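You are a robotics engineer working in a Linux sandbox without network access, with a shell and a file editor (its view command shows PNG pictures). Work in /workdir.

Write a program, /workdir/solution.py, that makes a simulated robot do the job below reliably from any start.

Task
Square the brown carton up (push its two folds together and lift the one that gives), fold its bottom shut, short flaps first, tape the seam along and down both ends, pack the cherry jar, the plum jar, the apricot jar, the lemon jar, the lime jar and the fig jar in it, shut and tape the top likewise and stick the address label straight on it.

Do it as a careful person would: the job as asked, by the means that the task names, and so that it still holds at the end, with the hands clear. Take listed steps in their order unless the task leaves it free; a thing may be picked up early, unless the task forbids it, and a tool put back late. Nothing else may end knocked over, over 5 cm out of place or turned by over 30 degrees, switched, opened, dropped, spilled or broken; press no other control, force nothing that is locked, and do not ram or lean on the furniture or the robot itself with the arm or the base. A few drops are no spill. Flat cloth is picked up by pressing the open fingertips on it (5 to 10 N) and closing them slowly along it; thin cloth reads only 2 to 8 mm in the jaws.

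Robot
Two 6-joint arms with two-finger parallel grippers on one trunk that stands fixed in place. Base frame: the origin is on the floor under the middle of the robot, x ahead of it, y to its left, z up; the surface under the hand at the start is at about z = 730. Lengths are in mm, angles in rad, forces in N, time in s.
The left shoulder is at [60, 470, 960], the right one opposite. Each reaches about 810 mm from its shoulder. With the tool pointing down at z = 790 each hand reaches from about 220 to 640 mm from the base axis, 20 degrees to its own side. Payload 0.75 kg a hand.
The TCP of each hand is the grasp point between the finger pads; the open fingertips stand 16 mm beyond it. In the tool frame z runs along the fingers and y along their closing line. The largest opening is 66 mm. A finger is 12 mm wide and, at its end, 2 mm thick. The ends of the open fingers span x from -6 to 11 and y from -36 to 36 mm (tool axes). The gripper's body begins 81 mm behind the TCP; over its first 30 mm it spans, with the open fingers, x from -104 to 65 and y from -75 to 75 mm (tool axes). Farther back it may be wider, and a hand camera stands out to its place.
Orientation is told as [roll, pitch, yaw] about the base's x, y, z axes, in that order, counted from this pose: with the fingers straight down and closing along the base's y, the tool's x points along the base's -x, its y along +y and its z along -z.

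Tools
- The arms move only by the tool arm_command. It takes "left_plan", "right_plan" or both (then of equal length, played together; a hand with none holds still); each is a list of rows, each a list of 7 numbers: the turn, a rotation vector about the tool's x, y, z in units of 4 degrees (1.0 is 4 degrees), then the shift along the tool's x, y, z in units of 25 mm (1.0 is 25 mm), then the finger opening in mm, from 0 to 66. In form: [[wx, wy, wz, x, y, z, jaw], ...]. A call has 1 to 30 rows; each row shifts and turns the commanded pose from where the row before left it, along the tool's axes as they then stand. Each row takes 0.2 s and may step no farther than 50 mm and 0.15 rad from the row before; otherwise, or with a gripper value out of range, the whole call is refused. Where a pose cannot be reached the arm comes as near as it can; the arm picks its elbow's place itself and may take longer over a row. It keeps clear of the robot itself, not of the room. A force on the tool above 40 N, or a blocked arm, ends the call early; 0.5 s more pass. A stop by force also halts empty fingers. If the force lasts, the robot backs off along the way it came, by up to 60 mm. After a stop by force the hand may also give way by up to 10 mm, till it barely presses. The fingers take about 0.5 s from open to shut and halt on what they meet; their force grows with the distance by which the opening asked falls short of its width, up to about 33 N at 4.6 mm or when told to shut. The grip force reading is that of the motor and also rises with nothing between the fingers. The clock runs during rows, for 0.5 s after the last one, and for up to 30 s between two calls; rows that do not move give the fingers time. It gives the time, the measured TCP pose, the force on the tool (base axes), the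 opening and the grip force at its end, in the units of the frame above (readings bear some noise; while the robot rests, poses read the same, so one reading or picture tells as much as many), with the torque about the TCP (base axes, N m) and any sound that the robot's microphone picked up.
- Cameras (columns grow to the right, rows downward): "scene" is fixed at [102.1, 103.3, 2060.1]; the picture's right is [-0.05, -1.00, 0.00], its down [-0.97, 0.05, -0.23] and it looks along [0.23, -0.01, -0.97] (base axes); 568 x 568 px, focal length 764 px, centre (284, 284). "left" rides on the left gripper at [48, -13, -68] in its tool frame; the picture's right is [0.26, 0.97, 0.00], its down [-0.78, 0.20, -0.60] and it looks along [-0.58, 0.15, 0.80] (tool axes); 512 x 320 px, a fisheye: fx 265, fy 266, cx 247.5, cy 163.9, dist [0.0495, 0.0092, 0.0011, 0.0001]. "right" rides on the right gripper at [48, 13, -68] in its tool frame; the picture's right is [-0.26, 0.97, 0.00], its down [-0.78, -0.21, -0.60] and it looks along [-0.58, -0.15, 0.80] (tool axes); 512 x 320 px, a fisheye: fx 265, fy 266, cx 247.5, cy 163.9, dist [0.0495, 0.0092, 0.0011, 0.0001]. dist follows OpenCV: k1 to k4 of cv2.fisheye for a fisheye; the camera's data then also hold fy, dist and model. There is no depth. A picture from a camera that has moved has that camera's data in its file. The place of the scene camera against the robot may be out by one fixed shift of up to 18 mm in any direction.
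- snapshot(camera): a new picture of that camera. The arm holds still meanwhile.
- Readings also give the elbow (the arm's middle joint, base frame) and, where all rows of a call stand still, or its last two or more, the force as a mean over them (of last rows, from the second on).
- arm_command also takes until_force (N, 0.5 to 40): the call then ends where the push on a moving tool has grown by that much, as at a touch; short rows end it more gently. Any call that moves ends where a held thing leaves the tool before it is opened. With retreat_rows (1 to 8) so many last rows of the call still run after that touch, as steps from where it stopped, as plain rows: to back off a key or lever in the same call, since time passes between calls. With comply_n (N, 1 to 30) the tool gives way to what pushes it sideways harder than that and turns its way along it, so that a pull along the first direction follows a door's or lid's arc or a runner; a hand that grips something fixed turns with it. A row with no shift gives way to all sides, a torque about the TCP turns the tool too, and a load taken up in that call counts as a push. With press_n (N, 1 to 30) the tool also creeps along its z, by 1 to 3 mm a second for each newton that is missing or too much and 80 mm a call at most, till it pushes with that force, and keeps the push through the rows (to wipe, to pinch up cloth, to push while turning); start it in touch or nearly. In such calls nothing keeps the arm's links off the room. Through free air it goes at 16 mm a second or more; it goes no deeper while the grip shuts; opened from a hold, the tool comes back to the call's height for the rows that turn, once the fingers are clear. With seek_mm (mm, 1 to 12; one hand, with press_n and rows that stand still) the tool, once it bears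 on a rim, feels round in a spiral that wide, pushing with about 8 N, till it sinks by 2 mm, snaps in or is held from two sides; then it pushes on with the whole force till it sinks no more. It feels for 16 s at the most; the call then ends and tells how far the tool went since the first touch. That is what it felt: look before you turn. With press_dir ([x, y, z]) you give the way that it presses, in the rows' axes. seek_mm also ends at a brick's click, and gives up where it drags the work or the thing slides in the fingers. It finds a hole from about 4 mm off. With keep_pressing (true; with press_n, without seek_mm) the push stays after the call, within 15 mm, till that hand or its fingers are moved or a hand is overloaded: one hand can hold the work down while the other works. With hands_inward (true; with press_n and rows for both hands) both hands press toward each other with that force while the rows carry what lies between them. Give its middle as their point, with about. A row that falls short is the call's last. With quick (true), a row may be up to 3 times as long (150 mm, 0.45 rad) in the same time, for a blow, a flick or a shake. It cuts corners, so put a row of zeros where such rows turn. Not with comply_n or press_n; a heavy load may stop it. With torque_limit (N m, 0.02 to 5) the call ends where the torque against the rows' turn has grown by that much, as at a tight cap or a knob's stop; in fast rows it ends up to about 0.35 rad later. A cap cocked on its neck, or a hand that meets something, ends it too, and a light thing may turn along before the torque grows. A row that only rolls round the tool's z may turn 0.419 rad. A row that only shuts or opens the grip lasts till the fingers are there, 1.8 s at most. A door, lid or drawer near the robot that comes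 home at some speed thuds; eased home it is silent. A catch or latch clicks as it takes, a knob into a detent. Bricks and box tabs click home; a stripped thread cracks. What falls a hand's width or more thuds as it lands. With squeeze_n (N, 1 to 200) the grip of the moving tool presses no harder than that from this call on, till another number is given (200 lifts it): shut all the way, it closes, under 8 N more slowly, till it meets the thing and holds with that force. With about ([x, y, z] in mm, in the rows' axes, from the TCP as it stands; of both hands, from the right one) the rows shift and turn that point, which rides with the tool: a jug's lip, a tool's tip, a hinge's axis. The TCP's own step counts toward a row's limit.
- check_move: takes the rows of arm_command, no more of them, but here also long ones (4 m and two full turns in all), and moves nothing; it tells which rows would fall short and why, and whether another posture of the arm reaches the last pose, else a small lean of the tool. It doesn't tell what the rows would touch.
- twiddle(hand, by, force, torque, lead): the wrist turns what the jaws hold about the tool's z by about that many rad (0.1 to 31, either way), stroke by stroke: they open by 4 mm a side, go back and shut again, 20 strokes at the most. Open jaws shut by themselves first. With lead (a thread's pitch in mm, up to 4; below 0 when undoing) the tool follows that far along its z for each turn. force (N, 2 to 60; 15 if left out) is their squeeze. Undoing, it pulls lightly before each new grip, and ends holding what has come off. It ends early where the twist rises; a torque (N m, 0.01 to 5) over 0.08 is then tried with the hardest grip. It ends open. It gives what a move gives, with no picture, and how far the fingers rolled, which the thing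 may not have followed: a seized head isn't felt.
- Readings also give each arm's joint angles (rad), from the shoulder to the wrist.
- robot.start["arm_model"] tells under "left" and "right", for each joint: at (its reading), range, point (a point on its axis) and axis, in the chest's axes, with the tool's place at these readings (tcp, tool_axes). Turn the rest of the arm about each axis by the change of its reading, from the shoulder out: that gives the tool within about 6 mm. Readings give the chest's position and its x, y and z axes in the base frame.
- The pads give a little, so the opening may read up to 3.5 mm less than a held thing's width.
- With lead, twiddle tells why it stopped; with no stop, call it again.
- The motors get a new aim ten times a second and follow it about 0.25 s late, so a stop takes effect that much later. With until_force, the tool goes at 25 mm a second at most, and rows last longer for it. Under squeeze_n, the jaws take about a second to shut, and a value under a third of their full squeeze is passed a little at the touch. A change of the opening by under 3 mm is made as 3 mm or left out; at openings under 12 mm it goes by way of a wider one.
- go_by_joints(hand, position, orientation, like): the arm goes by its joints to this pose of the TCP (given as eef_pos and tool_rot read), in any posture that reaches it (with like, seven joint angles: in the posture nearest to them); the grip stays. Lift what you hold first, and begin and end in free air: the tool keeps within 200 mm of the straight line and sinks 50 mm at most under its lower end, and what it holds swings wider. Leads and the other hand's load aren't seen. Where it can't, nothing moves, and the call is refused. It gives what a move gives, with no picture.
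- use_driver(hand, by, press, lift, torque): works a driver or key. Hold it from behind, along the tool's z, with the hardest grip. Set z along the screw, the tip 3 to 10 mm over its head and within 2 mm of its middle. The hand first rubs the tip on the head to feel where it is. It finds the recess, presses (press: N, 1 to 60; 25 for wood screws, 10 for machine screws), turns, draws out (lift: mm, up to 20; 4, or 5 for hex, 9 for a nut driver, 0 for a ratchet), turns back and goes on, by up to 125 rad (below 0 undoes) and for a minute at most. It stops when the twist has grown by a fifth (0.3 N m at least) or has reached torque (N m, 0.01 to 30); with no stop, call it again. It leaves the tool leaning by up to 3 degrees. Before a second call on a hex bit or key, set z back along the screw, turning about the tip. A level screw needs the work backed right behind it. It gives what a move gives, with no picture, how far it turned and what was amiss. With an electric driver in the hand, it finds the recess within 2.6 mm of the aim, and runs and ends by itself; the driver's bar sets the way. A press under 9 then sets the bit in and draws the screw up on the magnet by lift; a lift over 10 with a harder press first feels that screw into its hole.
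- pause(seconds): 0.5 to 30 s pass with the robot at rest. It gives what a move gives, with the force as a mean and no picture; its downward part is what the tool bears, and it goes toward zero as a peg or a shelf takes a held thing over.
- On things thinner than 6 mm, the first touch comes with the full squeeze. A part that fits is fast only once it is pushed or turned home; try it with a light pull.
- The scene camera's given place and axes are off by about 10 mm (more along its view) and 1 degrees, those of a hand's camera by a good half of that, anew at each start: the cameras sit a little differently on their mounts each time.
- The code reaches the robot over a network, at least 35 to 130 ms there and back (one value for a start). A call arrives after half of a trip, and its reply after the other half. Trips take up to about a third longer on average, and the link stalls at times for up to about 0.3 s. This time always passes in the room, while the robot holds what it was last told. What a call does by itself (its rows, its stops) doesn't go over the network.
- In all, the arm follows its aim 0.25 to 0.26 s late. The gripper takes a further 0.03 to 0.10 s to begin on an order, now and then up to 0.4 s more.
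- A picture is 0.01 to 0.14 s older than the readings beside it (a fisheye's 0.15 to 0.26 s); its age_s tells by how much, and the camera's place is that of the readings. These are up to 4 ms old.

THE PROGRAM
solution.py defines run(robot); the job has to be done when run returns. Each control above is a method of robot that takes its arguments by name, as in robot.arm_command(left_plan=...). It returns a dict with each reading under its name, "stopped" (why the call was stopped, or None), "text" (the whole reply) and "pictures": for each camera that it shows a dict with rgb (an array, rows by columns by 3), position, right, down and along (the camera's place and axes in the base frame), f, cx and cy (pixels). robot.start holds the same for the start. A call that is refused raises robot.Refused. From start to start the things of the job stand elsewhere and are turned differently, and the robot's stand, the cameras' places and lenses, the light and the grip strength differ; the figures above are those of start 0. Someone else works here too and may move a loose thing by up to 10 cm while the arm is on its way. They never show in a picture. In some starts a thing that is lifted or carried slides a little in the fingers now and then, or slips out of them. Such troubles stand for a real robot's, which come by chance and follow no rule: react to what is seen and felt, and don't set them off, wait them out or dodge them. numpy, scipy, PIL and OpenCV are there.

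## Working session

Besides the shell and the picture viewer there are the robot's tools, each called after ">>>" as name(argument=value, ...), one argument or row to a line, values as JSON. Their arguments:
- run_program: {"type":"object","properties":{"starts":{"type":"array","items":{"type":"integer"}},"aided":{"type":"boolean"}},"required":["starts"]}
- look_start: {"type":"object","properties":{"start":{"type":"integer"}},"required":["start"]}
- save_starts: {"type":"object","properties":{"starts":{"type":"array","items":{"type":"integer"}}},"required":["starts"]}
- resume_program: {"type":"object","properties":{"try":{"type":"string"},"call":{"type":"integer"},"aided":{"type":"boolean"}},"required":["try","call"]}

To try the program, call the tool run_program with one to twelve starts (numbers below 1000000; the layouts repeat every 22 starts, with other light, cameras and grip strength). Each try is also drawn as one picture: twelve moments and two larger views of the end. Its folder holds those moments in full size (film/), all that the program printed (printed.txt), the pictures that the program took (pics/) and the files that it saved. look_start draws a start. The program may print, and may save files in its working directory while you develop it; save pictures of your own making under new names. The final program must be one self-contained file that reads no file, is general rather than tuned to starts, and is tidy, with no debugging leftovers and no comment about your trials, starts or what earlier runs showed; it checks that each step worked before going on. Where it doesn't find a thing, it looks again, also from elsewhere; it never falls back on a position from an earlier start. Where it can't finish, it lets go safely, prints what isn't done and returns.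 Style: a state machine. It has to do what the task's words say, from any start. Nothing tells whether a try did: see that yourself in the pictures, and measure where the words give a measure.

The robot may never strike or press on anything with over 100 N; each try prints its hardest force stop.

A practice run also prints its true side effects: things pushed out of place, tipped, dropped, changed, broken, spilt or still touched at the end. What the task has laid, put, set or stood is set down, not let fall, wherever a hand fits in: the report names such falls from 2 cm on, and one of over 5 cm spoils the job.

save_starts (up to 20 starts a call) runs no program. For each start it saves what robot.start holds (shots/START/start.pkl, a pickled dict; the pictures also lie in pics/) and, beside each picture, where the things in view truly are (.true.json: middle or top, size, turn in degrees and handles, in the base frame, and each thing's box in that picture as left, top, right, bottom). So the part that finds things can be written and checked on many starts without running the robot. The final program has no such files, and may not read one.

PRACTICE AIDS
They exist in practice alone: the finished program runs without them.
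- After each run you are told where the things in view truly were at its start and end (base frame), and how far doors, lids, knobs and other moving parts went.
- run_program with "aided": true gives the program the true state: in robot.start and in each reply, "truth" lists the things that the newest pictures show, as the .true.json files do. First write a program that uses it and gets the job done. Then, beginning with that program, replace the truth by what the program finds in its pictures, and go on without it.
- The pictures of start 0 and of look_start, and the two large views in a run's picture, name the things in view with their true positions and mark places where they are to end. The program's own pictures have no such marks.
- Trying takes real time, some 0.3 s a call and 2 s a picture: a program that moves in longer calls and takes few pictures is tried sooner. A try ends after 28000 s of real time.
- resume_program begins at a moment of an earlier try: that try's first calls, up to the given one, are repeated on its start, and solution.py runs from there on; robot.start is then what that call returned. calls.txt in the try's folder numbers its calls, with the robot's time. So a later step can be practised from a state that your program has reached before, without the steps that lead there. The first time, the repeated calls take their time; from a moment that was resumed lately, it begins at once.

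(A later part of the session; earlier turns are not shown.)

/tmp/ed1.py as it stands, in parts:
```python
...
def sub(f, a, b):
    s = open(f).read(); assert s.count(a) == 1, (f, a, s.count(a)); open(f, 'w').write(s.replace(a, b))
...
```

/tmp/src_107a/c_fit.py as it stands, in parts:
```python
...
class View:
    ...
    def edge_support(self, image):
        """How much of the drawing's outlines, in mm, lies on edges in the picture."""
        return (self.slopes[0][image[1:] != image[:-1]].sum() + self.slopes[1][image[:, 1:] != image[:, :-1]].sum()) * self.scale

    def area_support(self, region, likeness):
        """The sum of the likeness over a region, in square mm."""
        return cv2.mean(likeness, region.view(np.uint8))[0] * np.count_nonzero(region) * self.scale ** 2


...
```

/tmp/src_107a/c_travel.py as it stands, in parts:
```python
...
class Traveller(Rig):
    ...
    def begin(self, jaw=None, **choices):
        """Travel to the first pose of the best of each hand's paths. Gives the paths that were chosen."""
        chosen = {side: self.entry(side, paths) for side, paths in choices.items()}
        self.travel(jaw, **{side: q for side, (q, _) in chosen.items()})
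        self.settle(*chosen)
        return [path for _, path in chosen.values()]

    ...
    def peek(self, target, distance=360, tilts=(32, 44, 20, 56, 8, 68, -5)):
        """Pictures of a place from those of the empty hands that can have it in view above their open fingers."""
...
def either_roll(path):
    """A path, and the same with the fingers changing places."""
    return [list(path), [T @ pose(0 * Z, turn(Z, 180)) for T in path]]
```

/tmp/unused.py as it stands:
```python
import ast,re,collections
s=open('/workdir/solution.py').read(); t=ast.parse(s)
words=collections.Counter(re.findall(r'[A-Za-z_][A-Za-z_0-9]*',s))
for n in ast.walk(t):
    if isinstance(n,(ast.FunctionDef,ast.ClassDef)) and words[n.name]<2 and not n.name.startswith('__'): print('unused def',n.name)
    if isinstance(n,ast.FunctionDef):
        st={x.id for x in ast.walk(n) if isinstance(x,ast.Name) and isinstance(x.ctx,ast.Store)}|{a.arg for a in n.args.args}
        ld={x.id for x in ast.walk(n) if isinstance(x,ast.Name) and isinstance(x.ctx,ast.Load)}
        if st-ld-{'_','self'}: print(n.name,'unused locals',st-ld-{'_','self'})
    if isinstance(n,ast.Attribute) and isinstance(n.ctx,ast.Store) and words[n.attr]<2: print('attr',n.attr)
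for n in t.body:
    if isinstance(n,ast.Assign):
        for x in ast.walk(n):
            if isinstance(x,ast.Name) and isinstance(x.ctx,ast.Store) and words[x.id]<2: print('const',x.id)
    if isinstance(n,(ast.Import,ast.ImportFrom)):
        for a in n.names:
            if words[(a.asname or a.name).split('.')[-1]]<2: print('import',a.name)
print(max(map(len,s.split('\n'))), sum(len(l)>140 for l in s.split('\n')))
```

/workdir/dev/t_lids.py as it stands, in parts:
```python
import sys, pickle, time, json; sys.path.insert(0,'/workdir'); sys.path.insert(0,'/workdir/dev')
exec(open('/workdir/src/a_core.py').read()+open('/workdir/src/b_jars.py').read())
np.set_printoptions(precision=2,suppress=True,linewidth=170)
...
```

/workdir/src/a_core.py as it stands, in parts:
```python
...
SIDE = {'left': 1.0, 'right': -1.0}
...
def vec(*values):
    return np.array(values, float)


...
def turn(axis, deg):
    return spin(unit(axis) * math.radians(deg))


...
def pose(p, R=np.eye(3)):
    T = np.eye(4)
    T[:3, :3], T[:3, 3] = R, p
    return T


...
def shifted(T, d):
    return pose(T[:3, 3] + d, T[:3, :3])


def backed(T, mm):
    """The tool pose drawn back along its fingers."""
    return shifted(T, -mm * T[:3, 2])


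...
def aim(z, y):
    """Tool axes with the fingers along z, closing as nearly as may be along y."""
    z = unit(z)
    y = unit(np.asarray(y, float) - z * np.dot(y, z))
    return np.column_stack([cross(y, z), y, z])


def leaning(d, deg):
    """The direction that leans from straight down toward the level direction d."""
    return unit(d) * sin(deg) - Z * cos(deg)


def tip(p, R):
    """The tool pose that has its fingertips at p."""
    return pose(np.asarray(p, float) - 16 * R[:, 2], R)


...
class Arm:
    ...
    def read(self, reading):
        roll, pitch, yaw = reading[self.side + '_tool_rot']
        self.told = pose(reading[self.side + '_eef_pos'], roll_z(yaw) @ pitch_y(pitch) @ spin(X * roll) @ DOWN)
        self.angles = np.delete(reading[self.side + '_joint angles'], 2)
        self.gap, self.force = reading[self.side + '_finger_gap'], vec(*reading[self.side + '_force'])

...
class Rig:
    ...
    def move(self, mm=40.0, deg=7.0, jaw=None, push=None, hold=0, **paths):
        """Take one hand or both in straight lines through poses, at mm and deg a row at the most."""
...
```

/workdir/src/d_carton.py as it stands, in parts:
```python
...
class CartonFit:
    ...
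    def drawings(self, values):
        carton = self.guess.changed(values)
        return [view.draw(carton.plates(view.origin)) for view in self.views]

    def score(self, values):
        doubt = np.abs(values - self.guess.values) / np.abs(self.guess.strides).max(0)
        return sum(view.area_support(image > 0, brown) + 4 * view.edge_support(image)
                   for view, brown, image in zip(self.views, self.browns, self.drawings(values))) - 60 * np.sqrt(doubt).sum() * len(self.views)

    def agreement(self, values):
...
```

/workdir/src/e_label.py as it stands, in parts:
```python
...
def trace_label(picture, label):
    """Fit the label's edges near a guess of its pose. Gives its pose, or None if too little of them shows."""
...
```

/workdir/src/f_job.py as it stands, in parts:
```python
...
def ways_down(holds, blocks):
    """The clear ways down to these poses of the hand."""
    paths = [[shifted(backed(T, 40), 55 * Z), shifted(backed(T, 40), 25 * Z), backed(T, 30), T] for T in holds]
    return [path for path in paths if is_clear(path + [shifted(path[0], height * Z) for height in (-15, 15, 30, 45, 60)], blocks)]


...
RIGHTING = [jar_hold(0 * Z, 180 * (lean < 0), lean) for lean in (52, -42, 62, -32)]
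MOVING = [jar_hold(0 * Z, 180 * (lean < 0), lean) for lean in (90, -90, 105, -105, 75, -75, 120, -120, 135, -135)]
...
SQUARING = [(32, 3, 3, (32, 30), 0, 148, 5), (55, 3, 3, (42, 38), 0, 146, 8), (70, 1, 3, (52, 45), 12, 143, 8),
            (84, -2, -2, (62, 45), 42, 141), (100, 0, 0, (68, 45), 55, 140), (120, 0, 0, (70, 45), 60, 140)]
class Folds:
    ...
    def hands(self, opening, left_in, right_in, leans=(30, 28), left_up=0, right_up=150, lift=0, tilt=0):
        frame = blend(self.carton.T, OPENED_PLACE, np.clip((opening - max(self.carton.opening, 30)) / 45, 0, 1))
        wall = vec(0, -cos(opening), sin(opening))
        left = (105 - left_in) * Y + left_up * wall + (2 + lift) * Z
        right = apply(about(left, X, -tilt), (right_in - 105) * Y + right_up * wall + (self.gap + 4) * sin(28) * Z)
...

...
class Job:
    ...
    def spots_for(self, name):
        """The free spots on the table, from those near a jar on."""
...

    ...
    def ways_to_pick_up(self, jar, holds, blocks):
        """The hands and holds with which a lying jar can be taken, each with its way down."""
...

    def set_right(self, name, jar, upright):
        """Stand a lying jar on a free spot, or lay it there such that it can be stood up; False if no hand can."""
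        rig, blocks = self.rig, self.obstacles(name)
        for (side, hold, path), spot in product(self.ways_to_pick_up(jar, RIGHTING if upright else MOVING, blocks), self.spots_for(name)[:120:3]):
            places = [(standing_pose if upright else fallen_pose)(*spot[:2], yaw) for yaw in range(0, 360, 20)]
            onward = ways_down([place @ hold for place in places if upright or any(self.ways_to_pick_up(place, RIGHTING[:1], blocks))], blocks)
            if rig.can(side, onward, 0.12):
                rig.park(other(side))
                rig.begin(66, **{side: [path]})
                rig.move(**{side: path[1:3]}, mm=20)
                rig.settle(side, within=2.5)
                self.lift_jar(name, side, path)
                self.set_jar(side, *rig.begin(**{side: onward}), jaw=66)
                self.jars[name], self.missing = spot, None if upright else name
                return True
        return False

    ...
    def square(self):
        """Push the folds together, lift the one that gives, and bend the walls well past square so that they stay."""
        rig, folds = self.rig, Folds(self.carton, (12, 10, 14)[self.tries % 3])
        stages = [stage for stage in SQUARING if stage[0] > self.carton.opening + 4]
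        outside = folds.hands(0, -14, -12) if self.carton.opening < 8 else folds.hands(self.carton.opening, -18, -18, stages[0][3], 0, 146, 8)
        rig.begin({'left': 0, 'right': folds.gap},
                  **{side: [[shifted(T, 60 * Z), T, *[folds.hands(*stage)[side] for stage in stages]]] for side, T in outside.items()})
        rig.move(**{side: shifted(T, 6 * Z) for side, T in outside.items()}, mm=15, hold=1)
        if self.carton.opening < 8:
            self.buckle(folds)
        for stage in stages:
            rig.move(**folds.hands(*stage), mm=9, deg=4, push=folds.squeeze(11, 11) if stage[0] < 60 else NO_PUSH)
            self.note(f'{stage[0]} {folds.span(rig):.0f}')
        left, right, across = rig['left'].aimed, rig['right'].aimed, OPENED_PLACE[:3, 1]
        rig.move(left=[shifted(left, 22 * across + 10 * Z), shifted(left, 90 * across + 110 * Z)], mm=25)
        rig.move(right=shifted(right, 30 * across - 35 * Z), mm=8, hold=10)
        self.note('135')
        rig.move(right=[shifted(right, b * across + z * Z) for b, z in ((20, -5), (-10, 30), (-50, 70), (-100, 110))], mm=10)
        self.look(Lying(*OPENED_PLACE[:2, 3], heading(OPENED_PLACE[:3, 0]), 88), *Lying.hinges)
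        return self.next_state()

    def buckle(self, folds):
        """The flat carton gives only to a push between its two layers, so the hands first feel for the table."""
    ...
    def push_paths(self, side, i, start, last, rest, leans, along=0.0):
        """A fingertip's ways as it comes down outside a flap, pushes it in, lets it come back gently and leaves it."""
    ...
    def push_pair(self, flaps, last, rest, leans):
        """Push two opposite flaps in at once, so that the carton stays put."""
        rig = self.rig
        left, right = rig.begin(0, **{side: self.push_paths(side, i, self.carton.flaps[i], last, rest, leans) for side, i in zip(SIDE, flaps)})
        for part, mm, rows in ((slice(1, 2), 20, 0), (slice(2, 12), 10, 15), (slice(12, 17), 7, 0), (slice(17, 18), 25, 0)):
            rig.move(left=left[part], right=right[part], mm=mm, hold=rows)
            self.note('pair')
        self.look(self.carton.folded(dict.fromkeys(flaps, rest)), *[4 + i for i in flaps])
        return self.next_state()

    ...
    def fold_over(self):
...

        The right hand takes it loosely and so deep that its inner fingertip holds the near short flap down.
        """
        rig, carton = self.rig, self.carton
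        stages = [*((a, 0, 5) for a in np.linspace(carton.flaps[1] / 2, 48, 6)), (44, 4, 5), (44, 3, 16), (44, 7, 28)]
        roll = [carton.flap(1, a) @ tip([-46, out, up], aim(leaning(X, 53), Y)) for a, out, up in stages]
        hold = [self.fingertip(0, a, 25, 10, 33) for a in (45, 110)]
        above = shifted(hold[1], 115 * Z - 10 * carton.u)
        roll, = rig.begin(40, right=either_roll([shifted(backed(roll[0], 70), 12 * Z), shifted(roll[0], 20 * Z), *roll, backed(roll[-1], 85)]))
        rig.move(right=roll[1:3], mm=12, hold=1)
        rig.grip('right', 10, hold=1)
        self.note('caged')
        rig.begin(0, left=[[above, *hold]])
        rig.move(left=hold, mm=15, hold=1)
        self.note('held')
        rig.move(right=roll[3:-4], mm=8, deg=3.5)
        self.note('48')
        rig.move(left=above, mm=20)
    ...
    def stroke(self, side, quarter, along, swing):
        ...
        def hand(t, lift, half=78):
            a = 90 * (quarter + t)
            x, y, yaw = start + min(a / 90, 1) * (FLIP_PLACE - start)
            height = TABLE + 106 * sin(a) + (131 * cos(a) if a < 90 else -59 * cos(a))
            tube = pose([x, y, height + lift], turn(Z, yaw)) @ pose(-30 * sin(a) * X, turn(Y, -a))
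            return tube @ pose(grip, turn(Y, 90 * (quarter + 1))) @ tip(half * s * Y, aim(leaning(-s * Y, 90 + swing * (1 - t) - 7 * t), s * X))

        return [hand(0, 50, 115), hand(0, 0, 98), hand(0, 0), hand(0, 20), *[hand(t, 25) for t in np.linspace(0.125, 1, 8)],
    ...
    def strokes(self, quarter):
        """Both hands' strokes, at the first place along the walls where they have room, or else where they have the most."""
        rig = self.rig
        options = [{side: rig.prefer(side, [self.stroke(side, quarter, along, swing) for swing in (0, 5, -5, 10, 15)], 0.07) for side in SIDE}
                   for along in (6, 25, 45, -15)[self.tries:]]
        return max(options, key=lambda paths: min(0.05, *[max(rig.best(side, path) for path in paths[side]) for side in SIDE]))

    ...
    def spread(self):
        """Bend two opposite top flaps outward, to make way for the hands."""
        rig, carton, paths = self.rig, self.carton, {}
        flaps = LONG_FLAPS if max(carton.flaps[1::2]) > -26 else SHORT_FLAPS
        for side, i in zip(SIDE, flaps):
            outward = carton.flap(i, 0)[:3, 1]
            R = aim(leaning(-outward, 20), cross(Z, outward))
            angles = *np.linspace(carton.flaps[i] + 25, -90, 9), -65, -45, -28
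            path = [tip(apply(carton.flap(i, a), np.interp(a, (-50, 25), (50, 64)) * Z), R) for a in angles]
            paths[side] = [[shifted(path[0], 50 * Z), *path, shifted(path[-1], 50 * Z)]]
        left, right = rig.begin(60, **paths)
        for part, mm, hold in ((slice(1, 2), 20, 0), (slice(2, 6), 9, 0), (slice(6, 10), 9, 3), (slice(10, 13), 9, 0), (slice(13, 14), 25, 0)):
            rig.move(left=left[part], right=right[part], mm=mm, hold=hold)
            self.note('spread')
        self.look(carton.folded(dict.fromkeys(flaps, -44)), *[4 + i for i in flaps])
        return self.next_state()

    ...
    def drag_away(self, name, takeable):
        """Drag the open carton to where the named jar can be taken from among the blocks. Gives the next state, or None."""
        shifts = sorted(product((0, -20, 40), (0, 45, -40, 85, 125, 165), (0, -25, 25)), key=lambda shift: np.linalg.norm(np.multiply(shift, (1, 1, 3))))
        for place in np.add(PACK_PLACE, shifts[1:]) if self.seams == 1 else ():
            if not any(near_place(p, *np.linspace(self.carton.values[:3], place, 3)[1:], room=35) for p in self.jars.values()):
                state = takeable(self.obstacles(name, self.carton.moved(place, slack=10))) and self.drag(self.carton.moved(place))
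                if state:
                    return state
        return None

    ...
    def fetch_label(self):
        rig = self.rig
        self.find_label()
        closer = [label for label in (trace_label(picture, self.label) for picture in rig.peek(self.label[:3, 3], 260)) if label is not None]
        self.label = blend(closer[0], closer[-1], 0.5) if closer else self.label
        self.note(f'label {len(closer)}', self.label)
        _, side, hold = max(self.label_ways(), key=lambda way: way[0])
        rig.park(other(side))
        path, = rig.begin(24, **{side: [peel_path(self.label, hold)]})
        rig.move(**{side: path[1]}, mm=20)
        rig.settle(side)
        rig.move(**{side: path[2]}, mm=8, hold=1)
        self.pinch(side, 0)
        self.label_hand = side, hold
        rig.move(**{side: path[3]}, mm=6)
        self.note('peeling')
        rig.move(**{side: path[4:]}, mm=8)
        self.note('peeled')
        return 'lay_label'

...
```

```bash
cd /workdir; grep -n "\.force\b" dev/harness.py | head; grep -n "def _step\|def step\|Job.step\|except" dev/harness.py; sed -n 280,292p src/a_core.py; cat > /tmp/e.py <<'EOF'
exec(open('/tmp/ed1.py').read())
A='/workdir/src/a_core.py'; F='/workdir/src/f_job.py'; D='/workdir/src/d_carton.py'; L='/workdir/src/e_label.py'
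sub(D,"""        return sum(view.area_support(image > 0, brown) + 4 * view.edge_support(image)
                   for view, brown, image in zip(self.views, self.browns, self.drawings(values))) - 60 * np.sqrt(doubt).sum() * len(self.views)
""","""        support = sum(view.area_support(image > 0, brown) + 4 * view.edge_support(image)
                      for view, brown, image in zip(self.views, self.browns, self.drawings(values)))
        return support - 60 * np.sqrt(doubt).sum() * len(self.views)
""")
sub(F,"""        for (side, hold, path), spot in product(self.ways_to_pick_up(jar, RIGHTING if upright else MOVING, blocks), self.spots_for(name)[:120:3]):
""","""        ways = self.ways_to_pick_up(jar, RIGHTING if upright else MOVING, blocks)
        for (side, hold, path), spot in product(ways, self.spots_for(name)[:120:3]):
""")
sub(F,"""            onward = ways_down([place @ hold for place in places if upright or any(self.ways_to_pick_up(place, RIGHTING[:1], blocks))], blocks)
""","""            places = [place for place in places if upright or any(self.ways_to_pick_up(place, RIGHTING[:1], blocks))]
            onward = ways_down([place @ hold for place in places], blocks)
""")
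sub(F,"""        outside = folds.hands(0, -14, -12) if self.carton.opening < 8 else folds.hands(self.carton.opening, -18, -18, stages[0][3], 0, 146, 8)
""","""        opening = self.carton.opening
        outside = folds.hands(0, -14, -12) if opening < 8 else folds.hands(opening, -18, -18, stages[0][3], 0, 146, 8)
""")
sub(F,"""        left, right = rig.begin(0, **{side: self.push_paths(side, i, self.carton.flaps[i], last, rest, leans) for side, i in zip(SIDE, flaps)})
""","""        paths = {side: self.push_paths(side, i, self.carton.flaps[i], last, rest, leans) for side, i in zip(SIDE, flaps)}
        left, right = rig.begin(0, **paths)
""")
sub(F,"""        roll, = rig.begin(40, right=either_roll([shifted(backed(roll[0], 70), 12 * Z), shifted(roll[0], 20 * Z), *roll, backed(roll[-1], 85)]))
""","""        roll = [shifted(backed(roll[0], 70), 12 * Z), shifted(roll[0], 20 * Z), *roll, backed(roll[-1], 85)]
        roll, = rig.begin(40, right=either_roll(roll))
""")
sub(F,"""            return tube @ pose(grip, turn(Y, 90 * (quarter + 1))) @ tip(half * s * Y, aim(leaning(-s * Y, 90 + swing * (1 - t) - 7 * t), s * X))
""","""            hand = tip(half * s * Y, aim(leaning(-s * Y, 90 + swing * (1 - t) - 7 * t), s * X))
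            return tube @ pose(grip, turn(Y, 90 * (quarter + 1))) @ hand
""")
sub(F,"""for swing in (0, 5, -5, 10, 15)], 0.07) for side in SIDE}
                   for along in""","""for swing in (0, 5, -5, 10, 15)], 0.07)
                    for side in SIDE} for along in""")
sub(F,"""        for part, mm, hold in ((slice(1, 2), 20, 0), (slice(2, 6), 9, 0), (slice(6, 10), 9, 3), (slice(10, 13), 9, 0), (slice(13, 14), 25, 0)):
            rig.move(left=left[part], right=right[part], mm=mm, hold=hold)
""","""        for first, end, mm, hold in ((1, 2, 20, 0), (2, 6, 9, 0), (6, 10, 9, 3), (10, 13, 9, 0), (13, 14, 25, 0)):
            rig.move(left=left[first:end], right=right[first:end], mm=mm, hold=hold)
""")
sub(F,"""(0, -25, 25)), key=lambda shift: np""","""(0, -25, 25)),
                        key=lambda shift: np""")
sub(F,"""        closer = [label for label in (trace_label(picture, self.label) for picture in rig.peek(self.label[:3, 3], 260)) if label is not None]
""","""        traced = [trace_label(picture, self.label) for picture in rig.peek(self.label[:3, 3], 260)]
        closer = [label for label in traced if label is not None]
""")
EOF
python3 /tmp/e.py; awk 'length>140{print FILENAME":"FNR}' src/*.py; grep -n "def square" -A32 src/f_job.py; grep -n "def stroke" -A16 src/f_job.py; grep -n "def push_flaps\|paths = {side: self.push_paths" -B4 -A8 src/f_job.py
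```

```text
112:    except Trouble as e:
130:_step = Job.step
131:def _step2(self, state):
141:    except (Trouble, ValueError) as e:
145:Job.step = _step2
155:    except _Stop: print('stopped', job.rig.state)
        self.read(reading)
        self.restart()

    def read(self, reading):
        roll, pitch, yaw = reading[self.side + '_tool_rot']
        self.told = pose(reading[self.side + '_eef_pos'], roll_z(yaw) @ pitch_y(pitch) @ spin(X * roll) @ DOWN)
        self.angles = np.delete(reading[self.side + '_joint angles'], 2)
        self.gap, self.force = reading[self.side + '_finger_gap'], vec(*reading[self.side + '_force'])

    def restart(self):
        """Take the present pose as the commanded one."""
        self.sent, self.goal = self.told, self.q
        self.way, self.trim, self.push, self.bearing = np.zeros(6), np.zeros(6), np.zeros(3), np.zeros(3)
src/f_job.py:458
515:    def square(self):
516-        """Push the folds together, lift the one that gives, and bend the walls well past square so that they stay."""
517-        rig, folds = self.rig, Folds(self.carton, (12, 10, 14)[self.tries % 3])
518-        stages = [stage for stage in SQUARING if stage[0] > self.carton.opening + 4]
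519-        opening = self.carton.opening
520-        outside = folds.hands(0, -14, -12) if opening < 8 else folds.hands(opening, -18, -18, stages[0][3], 0, 146, 8)
521-        rig.begin({'left': 0, 'right': folds.gap},
522-                  **{side: [[shifted(T, 60 * Z), T, *[folds.hands(*stage)[side] for stage in stages]]] for side, T in outside.items()})
523-        rig.move(**{side: shifted(T, 6 * Z) for side, T in outside.items()}, mm=15, hold=1)
524-        if self.carton.opening < 8:
525-            self.buckle(folds)
526-        for stage in stages:
527-            rig.move(**folds.hands(*stage), mm=9, deg=4, push=folds.squeeze(11, 11) if stage[0] < 60 else NO_PUSH)
528-            self.note(f'{stage[0]} {folds.span(rig):.0f}')
529-        left, right, across = rig['left'].aimed, rig['right'].aimed, OPENED_PLACE[:3, 1]
530-        rig.move(left=[shifted(left, 22 * across + 10 * Z), shifted(left, 90 * across + 110 * Z)], mm=25)
531-        rig.move(right=shifted(right, 30 * across - 35 * Z), mm=8, hold=10)
532-        self.note('135')
533-        rig.move(right=[shifted(right, b * across + z * Z) for b, z in ((20, -5), (-10, 30), (-50, 70), (-100, 110))], mm=10)
534-        self.look(Lying(*OPENED_PLACE[:2, 3], heading(OPENED_PLACE[:3, 0]), 88), *Lying.hinges)
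535-        return self.next_state()
536-
537-    def buckle(self, folds):
538-        """The flat carton gives only to a push between its two layers, so the hands first feel for the table."""
539-        rig = self.rig
540-        left_depth, right_depth = rig.touch_down(*SIDE)
541-        folds.raised.update(left=7.5 - left_depth, right=6 - right_depth)
542-        self.note('down')
543-        rig.move(left=[folds.hands(0, -14, -12, lift=3)['left'], folds.hands(0, -7, -12)['left']], mm=8, hold=1)
544-        rig.settle('left', within=0.8)
545-        self.note('near')
546-        rig.move(left=folds.hands(0, 20, -12)['left'], mm=5, hold=1)
547-        self.note('touch')
907:    def stroke(self, side, quarter, along, swing):
908-        """A hand's poses as it comes to a long wall, gives the carton a quarter turn toward itself and leaves it.
909-
910-        The fingertips have a hold on the card only while they are nearly square to it.
911-        """
912-        s, start = SIDE[side], self.carton.values[:3]
913-        grip = vec(45, 0, -46) if quarter else vec(along, 0, 22)
914-
915-        def hand(t, lift, half=78):
916-            a = 90 * (quarter + t)
917-            x, y, yaw = start + min(a / 90, 1) * (FLIP_PLACE - start)
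918-            height = TABLE + 106 * sin(a) + (131 * cos(a) if a < 90 else -59 * cos(a))
919-            tube = pose([x, y, height + lift], turn(Z, yaw)) @ pose(-30 * sin(a) * X, turn(Y, -a))
920-            hand = tip(half * s * Y, aim(leaning(-s * Y, 90 + swing * (1 - t) - 7 * t), s * X))
921-            return tube @ pose(grip, turn(Y, 90 * (quarter + 1))) @ hand
922-
923-        return [hand(0, 50, 115), hand(0, 0, 98), hand(0, 0), hand(0, 20), *[hand(t, 25) for t in np.linspace(0.125, 1, 8)],
--
926:    def strokes(self, quarter):
927-        """Both hands' strokes, at the first place along the walls where they have room, or else where they have the most."""
928-        rig = self.rig
929-        options = [{side: rig.prefer(side, [self.stroke(side, quarter, along, swing) for swing in (0, 5, -5, 10, 15)], 0.07)
930-                    for side in SIDE} for along in (6, 25, 45, -15)[self.tries:]]
931-        return max(options, key=lambda paths: min(0.05, *[max(rig.best(side, path) for path in paths[side]) for side in SIDE]))
932-
933-    def flip(self):
934-        """Press the long walls between both hands and turn the carton over, a quarter turn at a time."""
935-        rig = self.rig
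936-        for quarter in (0, 1):
937-            left, right = rig.begin(48, **self.strokes(quarter))
938-            squeeze = {side: 14 * path[2][:3, 2] for side, path in zip(SIDE, (left, right))}
939-            rig.move(left=left[1], right=right[1], mm=20)
940-            rig.move(left=left[2], right=right[2], mm=6)
941-            rig.move(left=[left[2]] * 3, right=[right[2]] * 3, push=squeeze, hold=1)
942-            self.note('squeezed')
637-
638-    def push_pair(self, flaps, last, rest, leans):
639-        """Push two opposite flaps in at once, so that the carton stays put."""
640-        rig = self.rig
641:        paths = {side: self.push_paths(side, i, self.carton.flaps[i], last, rest, leans) for side, i in zip(SIDE, flaps)}
642-        left, right = rig.begin(0, **paths)
643-        for part, mm, rows in ((slice(1, 2), 20, 0), (slice(2, 12), 10, 15), (slice(12, 17), 7, 0), (slice(17, 18), 25, 0)):
644-            rig.move(left=left[part], right=right[part], mm=mm, hold=rows)
645-            self.note('pair')
646-        self.look(self.carton.folded(dict.fromkeys(flaps, rest)), *[4 + i for i in flaps])
647-        return self.next_state()
648-
649-    def fold_short(self):
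```

```bash
cd /workdir; cat > /tmp/e.py <<'EOF'
exec(open('/tmp/ed1.py').read())
A='/workdir/src/a_core.py'; F='/workdir/src/f_job.py'
sub(F,"            hand = tip(half * s * Y","            fingers = tip(half * s * Y")
sub(F,"(quarter + 1))) @ hand\n","(quarter + 1))) @ fingers\n")
sub(F,"""        stages = [stage for stage in SQUARING if stage[0] > self.carton.opening + 4]
        opening = self.carton.opening
""","""        opening = self.carton.opening
        stages = [stage for stage in SQUARING if stage[0] > opening + 4]
""")
sub(F,"""        if self.carton.opening < 8:
            self.buckle(folds)""","""        if opening < 8:
            self.buckle(folds)""")
EOF
python3 /tmp/e.py; grep -n "force" dev/harness.py dev/dry.py dev/env.py dev/tp.py | head -20;  grep -n "force" src/*.py | head -30
```

```text
dev/harness.py:25:    if 'left_force' in r: self.F = {s: r[s + '_force'] for s in SIDE}
dev/harness.py:32:                if q is not None: _log(f"     #{self.n} {s[0]} n{len(a[s + '_plan'])} lag{_ints((m.sent - m.told)[:3, 3])} {apart(m.sent, m.told)[1]:.0f}d dq{np.round(np.degrees(q - m.angles), 1).tolist()} F{_ints(r[s + '_force'])} g{m.gap:.1f}".replace(', ', ','))
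src/a_core.py:287:        self.gap, self.force = reading[self.side + '_finger_gap'], vec(*reading[self.side + '_force'])
src/a_core.py:318:        """The pose to send so that the joints come to q and the tool's bearing point pushes with that force."""
src/a_core.py:396:            poses[side] = [arm.command_for(q, force) for q, force in zip(track, pushes)]
src/e_gun.py:23:# The stages of taping: the roller's place along the seam and its height, the gun's slant, and the force on the roller.
src/f_job.py:199:                    rig.call('arm_command', until_force=12, **{side + '_plan': [[0, 0, 0, *(-0.5 * arm.told[2, :3]).tolist(), 0]] * 30})
src/f_job.py:553:        for force, lift in ((19, 2.5), (22, 4.5), (25, 6.5)):
src/f_job.py:555:                rig.move(left=[folds.hands(0, 24, -12, lift=lift)['left']] * 3, push=folds.squeeze(force, 0), hold=1)
src/f_job.py:556:                self.note(f'pushed {force} {folds.span(rig):.0f}')
src/f_job.py:797:        force, back = vec(along, 0, up), -vec(cos(slant), 0, sin(slant))
src/f_job.py:800:        torque = cross(gun[:3, 3] - hand[:3, 3], force)[1] / 1000
src/f_job.py:801:        return self.carton.T @ about(hand[:3, 3], Y, -GRIP_YIELD * torque) @ hand, -self.carton.T[:3, :3] @ force
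src/f_job.py:838:    def press_roller(self, stage, forces, sound):
src/f_job.py:839:        """At a stage on an end wall, press ever harder till the sound is heard. Gives the force at which it came, or None."""
src/f_job.py:840:        for force in forces:
src/f_job.py:841:            heard = self.roll([(*stage[:3], math.copysign(force, stage[3]), 0)], hold=2)
src/f_job.py:845:                return force
src/f_job.py:849:        """Roll along an end wall, where the gun yields in the grip. Gives at how many stages the tape took, and the force."""
src/f_job.py:851:        force = (found[0] or 12) + 3
src/f_job.py:853:            found.append(self.press_roller(stage, range(force, min(force + (4 if all(found[:2]) and len(found) > 1 else 7), 22), 3), 'rip'))
src/f_job.py:854:            force = found[-1] or force
src/f_job.py:855:        return sum(map(bool, found)), force
src/f_job.py:870:        far, force = self.tape_wall(way['far end'])
src/f_job.py:871:        cut = any(self.press_roller(stage, (force, force + 3), 'snap') for stage in way['cut'])
src/f_job.py:948:                rig.move(left=left[12], right=right[12], mm=6, push={side: force / 3 for side, force in squeeze.items()}, hold=1)
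```

```bash
cd /workdir; python3 - <<'EOF'
exec(open('/tmp/ed1.py').read())
sub('/workdir/src/a_core.py',"self.gap, self.force = reading[self.side + '_finger_gap'], vec(*reading[self.side + '_force'])","self.gap = reading[self.side + '_finger_gap']")
EOF
python3 dev/mk.py troubles=0; timeout 500 sh dev/dryall.sh; python3 dev/mk.py final; python3 /tmp/unused.py; wc -l solution.py; python3 -m pyflakes solution.py 2>&1 | head; grep -n "note\b" solution.py
```

```text
The carton is packed, taped and labelled.
start 0: check_label t=1100 jar moves 10 slides 1 cpu 9 {'square': (-20, 90)}
The carton is packed, taped and labelled.
start 1: check_label t=1124 jar moves 11 slides 1 cpu 8 {'square': (-20, 90)}
The carton is packed, taped and labelled.
start 2: check_label t=1061 jar moves 8 slides 1 cpu 8 {'square': (-20, 90)}
The carton is packed, taped and labelled.
start 3: check_label t=1121 jar moves 10 slides 2 cpu 9 {'square': (-20, 90)}
The carton is packed, taped and labelled.
start 4: check_label t=1098 jar moves 9 slides 1 cpu 10 {'square': (-20, 90)}
The carton is packed, taped and labelled.
start 5: check_label t=1126 jar moves 10 slides 1 cpu 10 {'square': (-20, 90)}
The carton is packed, taped and labelled.
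start 6: check_label t=1158 jar moves 12 slides 1 cpu 10 {'square': (-20, 90)}
The carton is packed, taped and labelled.
start 7: check_label t=1071 jar moves 8 slides 1 cpu 9 {'square': (-20, 90)}
The carton is packed, taped and labelled.
start 8: check_label t=1109 jar moves 10 slides 1 cpu 8 {'square': (-20, 90)}
The carton is packed, taped and labelled.
start 9: check_label t=1109 jar moves 10 slides 1 cpu 9 {'square': (-20, 90)}
The carton is packed, taped and labelled.
start 10: check_label t=1140 jar moves 10 slides 1 cpu 10 {'square': (-20, 90)}
The carton is packed, taped and labelled.
start 11: check_label t=1098 jar moves 10 slides 1 cpu 8 {'square': (-20, 90)}
The carton is packed, taped and labelled.
start 12: check_label t=1096 jar moves 9 slides 1 cpu 9 {'square': (-20, 90)}
The carton is packed, taped and labelled.
start 13: check_label t=1134 jar moves 11 slides 1 cpu 9 {'square': (-20, 90)}
The carton is packed, taped and labelled.
start 14: check_label t=1153 jar moves 11 slides 2 cpu 10 {'square': (-20, 90)}
The carton is packed, taped and labelled.
start 15: check_label t=1128 jar moves 11 slides 1 cpu 10 {'square': (-20, 90)}
The carton is packed, taped and labelled.
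start 16: check_label t=1115 jar moves 10 slides 1 cpu 10 {'square': (-20, 90)}
The carton is packed, taped and labelled.
start 17: check_label t=1109 jar moves 10 slides 1 cpu 9 {'square': (-20, 90)}
The carton is packed, taped and labelled.
start 18: check_label t=1108 jar moves 10 slides 1 cpu 9 {'square': (-20, 90)}
The carton is packed, taped and labelled.
start 19: check_label t=1099 jar moves 10 slides 1 cpu 9 {'square': (-20, 90)}
The carton is packed, taped and labelled.
start 20: check_label t=1136 jar moves 11 slides 1 cpu 9 {'square': (-20, 90)}
The carton is packed, taped and labelled.
start 21: check_label t=1225 jar moves 13 slides 2 cpu 21 {'square': (-20, 90), 'lay_label': (19, -10)}
unused def run
bent unused locals {'hinge'}
140 0
2444 solution.py
python3.13: No module named pyflakes
```

```bash
cd /workdir; python3 - <<'EOF'
import ast, builtins, symtable
src=open('solution.py').read()
g={}; exec(compile(src,'s','exec'),g)
def walk(t):
    for s in t.get_symbols():
        if s.is_global() and s.is_referenced() and s.get_name() not in g and not hasattr(builtins,s.get_name()): print('undefined',s.get_name(),'in',t.get_name())
    for c in t.get_children(): walk(c)
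walk(symtable.symtable(src,'s','exec'))
tree=ast.parse(src)
stored={n.attr for n in ast.walk(tree) if isinstance(n,ast.Attribute) and isinstance(n.ctx,ast.Store)}|{n.name for n in ast.walk(tree) if isinstance(n,ast.FunctionDef)}|{t.id for c in ast.walk(tree) if isinstance(c,ast.ClassDef) for a in c.body if isinstance(a,ast.Assign) for x in a.targets for t in ast.walk(x) if isinstance(t,ast.Name)}
for n in ast.walk(tree):
    if isinstance(n,ast.Attribute) and isinstance(n.ctx,ast.Load) and isinstance(n.value,ast.Name) and n.value.id in('self','rig','arm','carton','job','folds','picture') and n.attr not in stored: print('attr',n.value.id,n.attr,n.lineno)
loaded={n.attr for n in ast.walk(tree) if isinstance(n,ast.Attribute) and isinstance(n.ctx,ast.Load)}
print('never read', {n.attr for n in ast.walk(tree) if isinstance(n,ast.Attribute) and isinstance(n.ctx,ast.Store)}-loaded)
EOF
grep -n "truth\|open(" solution.py; head -30 solution.py; cp solution.py /tmp/final_107.py; cp -r src /tmp/src_107
```

```text
undefined a in top
undefined b in top
undefined c in top
undefined z in top
undefined depth in top
undefined x in top
undefined y in top
undefined lean in top
undefined end in top
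never read set()
"""Set up a flat carton, tape its bottom, pack six jars, tape its top and label it.

Lengths are in mm and in the base frame; poses are 4 x 4 matrices.
"""
import math
import re
from collections import Counter
from contextlib import suppress
from functools import cached_property
from itertools import product

import cv2
import numpy as np
from scipy.optimize import least_squares
from scipy.sparse.csgraph import dijkstra
from scipy.spatial import KDTree

# ---------------------------------------------------------------- geometry

TABLE = 730.0
X, Y, Z = np.eye(3)
DOWN = np.diag([-1.0, 1.0, -1.0])
SIDE = {'left': 1.0, 'right': -1.0}
NO_PUSH = np.zeros(3)


def vec(*values):
    return np.array(values, float)
```

>>> run_program(
  starts=[165,166,167,168,169,170,171,172,173,174,175,176],
  aided=false,
)

```text
start 165: the program ran to its end; ended at 1332 s after 856 calls; force stops 0; side effects: none; picture: runs/107_start165/film.png
truly, at the start (base frame, mm): cherry jar middle [319.0, -229.0, 753.0], turned -160.0 degrees; brown carton inside top [385.0, 246.0, 808.0], turned -107.0 degrees; plum jar middle [434.0, -59.0, 753.0], turned -48.0 degrees; apricot jar middle [450.0, -246.0, 753.0], turned 56.0 degrees; lemon jar middle [351.0, -125.0, 753.0], turned 82.0 degrees; lime jar middle [520.0, -129.0, 753.0], turned 166.0 degrees; fig jar middle [620.0, 127.0, 753.0], turned 95.0 degrees; address label middle [625.0, -188.0, 805.0], turned -87.0 degrees; brown carton back wall middle [387.0, 88.0, 741.0], turned to 178.0 degrees (shut 90.0, open 0.0); brown carton back bottom flap middle [298.0, 116.0, 741.0], turned to 0.0 degrees (shut 90.0, open 0.0); brown carton left wall middle [441.0, 260.0, 738.0], turned to 2.0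 degrees (shut 90.0, open 0.0); brown carton front bottom flap middle [343.0, 259.0, 732.0], turned to 0.0 degrees (shut 90.0, open 0.0); brown carton left bottom flap middle [355.0, 287.0, 738.0], turned to 0.0 degrees (shut 90.0, open 0.0); brown carton right wall middle [378.0, 59.0, 734.0], turned to 2.0 degrees (shut 90.0, open 0.0); brown carton right bottom flap middle [292.0, 86.0, 734.0], turned to -0.0 degrees (shut 90.0, open 0.0); brown carton back top flap middle [477.0, 60.0, 741.0], turned to 0.0 degrees (shut 90.0, open 0.0)
truly, at the end (base frame, mm): brown carton middle [315.0, 100.0, 787.0], turned 43.0 degrees; address label middle [391.0, 15.0, 845.0], turned -49.0 degrees; growing cup middle [345.0, -335.0, 752.0], turned -90.0 degrees; chives name plate middle [330.0, -435.0, 754.0], turned -90.0 degrees; growing cup middle [435.0, -335.0, 752.0], turned -90.0 degrees; brown carton front top flap middle [341.0, 72.0, 843.0], turned to 90.1 degrees (shut 90.0, open 0.0); thyme name plate middle [330.0, -510.0, 754.0], turned -90.0 degrees; brown carton right top flap middle [418.0, 91.0, 839.0], turned to 90.0 degrees (shut 90.0, open 0.0); label rack middle [330.0, -510.0, 738.0], turned -90.0 degrees; brown carton right wall middle [445.0, 117.0, 787.0], turned to 89.7 degrees (shut 90.0, open 0.0); growing cup middle [525.0, -335.0, 752.0], turned -90.0 degrees; basil name plate middle [330.0, -585.0, 754.0], turned -90.0 degrees; brown carton left top flap middle [317.0, -3.0, 839.0], turned to 90.0 degrees (shut 90.0, open 0.0); brown carton back top flap middle [394.0, 16.0, 843.0], turned to 90.3 degrees (shut 90.0, open 0.0); brown carton left wall middle [290.0, -29.0, 787.0], turned to 89.7 degrees (shut 90.0, open 0.0); planter trough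 middle [446.0, -540.0, 761.0], turned -90.0 degrees
truly, parts that move: brown carton back wall turns from 90 (shut) to 0 (open) degrees: 178 at the start, 45 to 178 on the way, 90.3 at the end; brown carton back bottom flap turns from 90 (shut) to 0 (open) degrees: 0 at the start, -9.3 to 90.3 on the way, 90 at the end; brown carton left wall turns from 90 (shut) to 0 (open) degrees: 2 at the start, 2 to 135 on the way, 89.7 at the end; brown carton front bottom flap turns from 90 (shut) to 0 (open) degrees: 0 at the start, -1.7 to 90.4 on the way, 90 at the end; brown carton left bottom flap turns from 90 (shut) to 0 (open) degrees: 0 at the start, -0.5 to 137.9 on the way, 89.7 at the end; brown carton right wall turns from 90 (shut) to 0 (open) degrees: 2 at the start, 2 to 135 on the way, 89.7 at the end; brown carton right bottom flap turns from 90 (shut) to 0 (open) degrees: -0 at the start, -0 to 136.5 on the way, 89.7 at the end; brown carton back top flap turns from 90 (shut) to 0 (open) degrees: 0 at the start, -83.4 to 90.3 on the way, 90.3 at the end
return_gun: the tape gun has slipped out of the hand
The carton is packed, taped and labelled.

start 166: the program ran to its end; ended at 1269 s after 813 calls; force stops 0; side effects: none; picture: runs/107_start166/film.png
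truly, at the start (base frame, mm): cherry jar middle [289.0, -95.0, 753.0], turned -71.0 degrees; brown carton inside top [330.0, 270.0, 808.0], turned -90.0 degrees; plum jar middle [324.0, -228.0, 753.0], turned -83.0 degrees; apricot jar middle [552.0, 14.0, 753.0], turned 120.0 degrees; lemon jar middle [362.0, -156.0, 753.0], turned 167.0 degrees; lime jar middle [571.0, 153.0, 753.0], turned -119.0 degrees; fig jar middle [569.0, -225.0, 753.0], turned -146.0 degrees; address label middle [610.0, -110.0, 805.0], turned -90.0 degrees; growing cup middle [385.0, -335.0, 752.0], turned -90.0 degrees; growing cup middle [475.0, -335.0, 752.0], turned -90.0 degrees; brown carton back bottom flap middle [286.0, 120.0, 741.0], turned to 0.0 degrees (shut 90.0, open 0.0); brown carton back wall middle [380.0, 120.0, 741.0], turned to 178.0 degrees (shut 90.0, open 0.0); growing cup middle [295.0, -335.0, 752.0], turned -90.0 degrees; brown carton right bottom flap middle [290.0, 90.0, 734.0], turned to -0.0 degrees (shut 90.0, open 0.0); brown carton right wall middle [380.0, 90.0, 734.0], turned to 2.0 degrees (shut 90.0, open 0.0); label feeder middle [636.0, -110.0, 767.0], turned -90.0 degrees
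truly, at the end (base frame, mm): brown carton middle [313.0, 94.0, 787.0], turned 39.0 degrees; address label middle [389.0, 5.0, 845.0], turned -53.0 degrees; growing cup middle [295.0, -335.0, 752.0], turned -90.0 degrees; chives name plate middle [280.0, -435.0, 754.0], turned -90.0 degrees; growing cup middle [385.0, -335.0, 752.0], turned -90.0 degrees; thyme name plate middle [280.0, -510.0, 754.0], turned -90.0 degrees; brown carton front top flap middle [337.0, 65.0, 843.0], turned to 90.1 degrees (shut 90.0, open 0.0); growing cup middle [475.0, -335.0, 752.0], turned -90.0 degrees; label rack middle [280.0, -510.0, 738.0], turned -90.0 degrees; brown carton right top flap middle [415.0, 78.0, 839.0], turned to 90.0 degrees (shut 90.0, open 0.0); red tape gun middle [422.0, 493.0, 759.0], turned 7.0 degrees; planter trough middle [396.0, -540.0, 761.0], turned -90.0 degrees; basil name plate middle [280.0, -585.0, 754.0], turned -90.0 degrees; brown carton left top flap middle [308.0, -8.0, 839.0], turned to 90.0 degrees (shut 90.0, open 0.0); brown carton right wall middle [445.0, 102.0, 787.0], turned to 89.7 degrees (shut 90.0, open 0.0); brown carton left wall middle [278.0, -32.0, 787.0], turned to 89.7 degrees (shut 90.0, open 0.0)
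truly, parts that move: brown carton back bottom flap turns from 90 (shut) to 0 (open) degrees: 0 at the start, -10.8 to 90.3 on the way, 90 at the end; brown carton back wall turns from 90 (shut) to 0 (open) degrees: 178 at the start, 45 to 178 on the way, 90.3 at the end; brown carton right bottom flap turns from 90 (shut) to 0 (open) degrees: -0 at the start, -0 to 136.5 on the way, 89.7 at the end; brown carton right wall turns from 90 (shut) to 0 (open) degrees: 2 at the start, 2 to 135 on the way, 89.7 at the end; brown carton left bottom flap turns from 90 (shut) to 0 (open) degrees: 0 at the start, -0.6 to 138.3 on the way, 89.7 at the end; brown carton front bottom flap turns from 90 (shut) to 0 (open) degrees: 0 at the start, -10.2 to 90.4 on the way, 90 at the end; brown carton left wall turns from 90 (shut) to 0 (open) degrees: 2 at the start, 2 to 135 on the way, 89.7 at the end; brown carton left top flap turns from 90 (shut) to 0 (open) degrees: 0 at the start, -87.7 to 136.3 on the way, 90 at the end
The carton is packed, taped and labelled.

start 167: the program ran to its end; ended at 1368 s after 868 calls; force stops 1, the hardest at 42 N; side effects: none; picture: runs/107_start167/film.png
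truly, at the start (base frame, mm): cherry jar middle [287.0, -93.0, 753.0], turned -127.0 degrees; brown carton inside top [240.0, 233.0, 808.0], turned -82.0 degrees; plum jar middle [339.0, -185.0, 753.0], turned -153.0 degrees; apricot jar middle [406.0, -69.0, 753.0], turned -2.0 degrees; lemon jar middle [579.0, 23.0, 753.0], turned -140.0 degrees; lime jar middle [488.0, -61.0, 753.0], turned -51.0 degrees; fig jar middle [452.0, -171.0, 753.0], turned 78.0 degrees; address label middle [634.0, -125.0, 805.0], turned -107.0 degrees; brown carton back wall middle [309.0, 91.0, 741.0], turned to 178.0 degrees (shut 90.0, open 0.0); brown carton back top flap middle [402.0, 104.0, 741.0], turned to 0.0 degrees (shut 90.0, open 0.0); growing cup middle [295.0, -335.0, 752.0], turned -90.0 degrees; brown carton right wall middle [313.0, 61.0, 734.0], turned to 2.0 degrees (shut 90.0, open 0.0); growing cup middle [385.0, -335.0, 752.0], turned -90.0 degrees; brown carton left wall middle [285.0, 270.0, 738.0], turned to 2.0 degrees (shut 90.0, open 0.0); brown carton back bottom flap middle [216.0, 79.0, 741.0], turned to 0.0 degrees (shut 90.0, open 0.0); brown carton right top flap middle [402.0, 73.0, 734.0], turned to -0.0 degrees (shut 90.0, open 0.0)
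truly, at the end (base frame, mm): brown carton middle [315.0, 98.0, 787.0], turned 36.0 degrees; address label middle [379.0, 3.0, 845.0], turned -56.0 degrees; growing cup middle [295.0, -335.0, 752.0], turned -90.0 degrees; chives name plate middle [280.0, -435.0, 754.0], turned -90.0 degrees; growing cup middle [385.0, -335.0, 752.0], turned -90.0 degrees; thyme name plate middle [280.0, -510.0, 754.0], turned -90.0 degrees; brown carton front top flap middle [337.0, 67.0, 843.0], turned to 90.1 degrees (shut 90.0, open 0.0); label rack middle [280.0, -510.0, 738.0], turned -90.0 degrees; growing cup middle [475.0, -335.0, 752.0], turned -90.0 degrees; brown carton right top flap middle [416.0, 77.0, 839.0], turned to 90.0 degrees (shut 90.0, open 0.0); red tape gun middle [421.0, 497.0, 759.0], turned -7.0 degrees; basil name plate middle [280.0, -585.0, 754.0], turned -90.0 degrees; planter trough middle [396.0, -540.0, 761.0], turned -90.0 degrees; brown carton right wall middle [447.0, 99.0, 787.0], turned to 89.7 degrees (shut 90.0, open 0.0); brown carton left top flap middle [305.0, -4.0, 839.0], turned to 90.0 degrees (shut 90.0, open 0.0); brown carton back top flap middle [383.0, 5.0, 843.0], turned to 90.3 degrees (shut 90.0, open 0.0)
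truly, parts that move: brown carton back wall turns from 90 (shut) to 0 (open) degrees: 178 at the start, 45 to 178 on the way, 90.3 at the end; brown carton back top flap turns from 90 (shut) to 0 (open) degrees: 0 at the start, -85 to 90.3 on the way, 90.3 at the end; brown carton right wall turns from 90 (shut) to 0 (open) degrees: 2 at the start, 2 to 135 on the way, 89.7 at the end; brown carton left wall turns from 90 (shut) to 0 (open) degrees: 2 at the start, 2 to 135 on the way, 89.7 at the end; brown carton back bottom flap turns from 90 (shut) to 0 (open) degrees: 0 at the start, -10.5 to 90.3 on the way, 90 at the end; brown carton right top flap turns from 90 (shut) to 0 (open) degrees: -0 at the start, -90.1 to 136.3 on the way, 90 at the end; brown carton left bottom flap turns from 90 (shut) to 0 (open) degrees: 0 at the start, 0 to 137.9 on the way, 89.7 at the end; brown carton left top flap turns from 90 (shut) to 0 (open) degrees: 0 at the start, -86.4 to 136.3 on the way, 90 at the end
slide: a move was cut short: stopped in row 3 (left hand): the force on the tool passed its limit at 42 N (the readings are from after the stop); the commanded pose is now the measured one
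The carton is packed, taped and labelled.

start 168: the program ran to its end; ended at 1603 s after 1040 calls; force stops 0; side effects: hb pot0 tipped; hb pot0 was pushed out of place; picture: runs/107_start168/film.png
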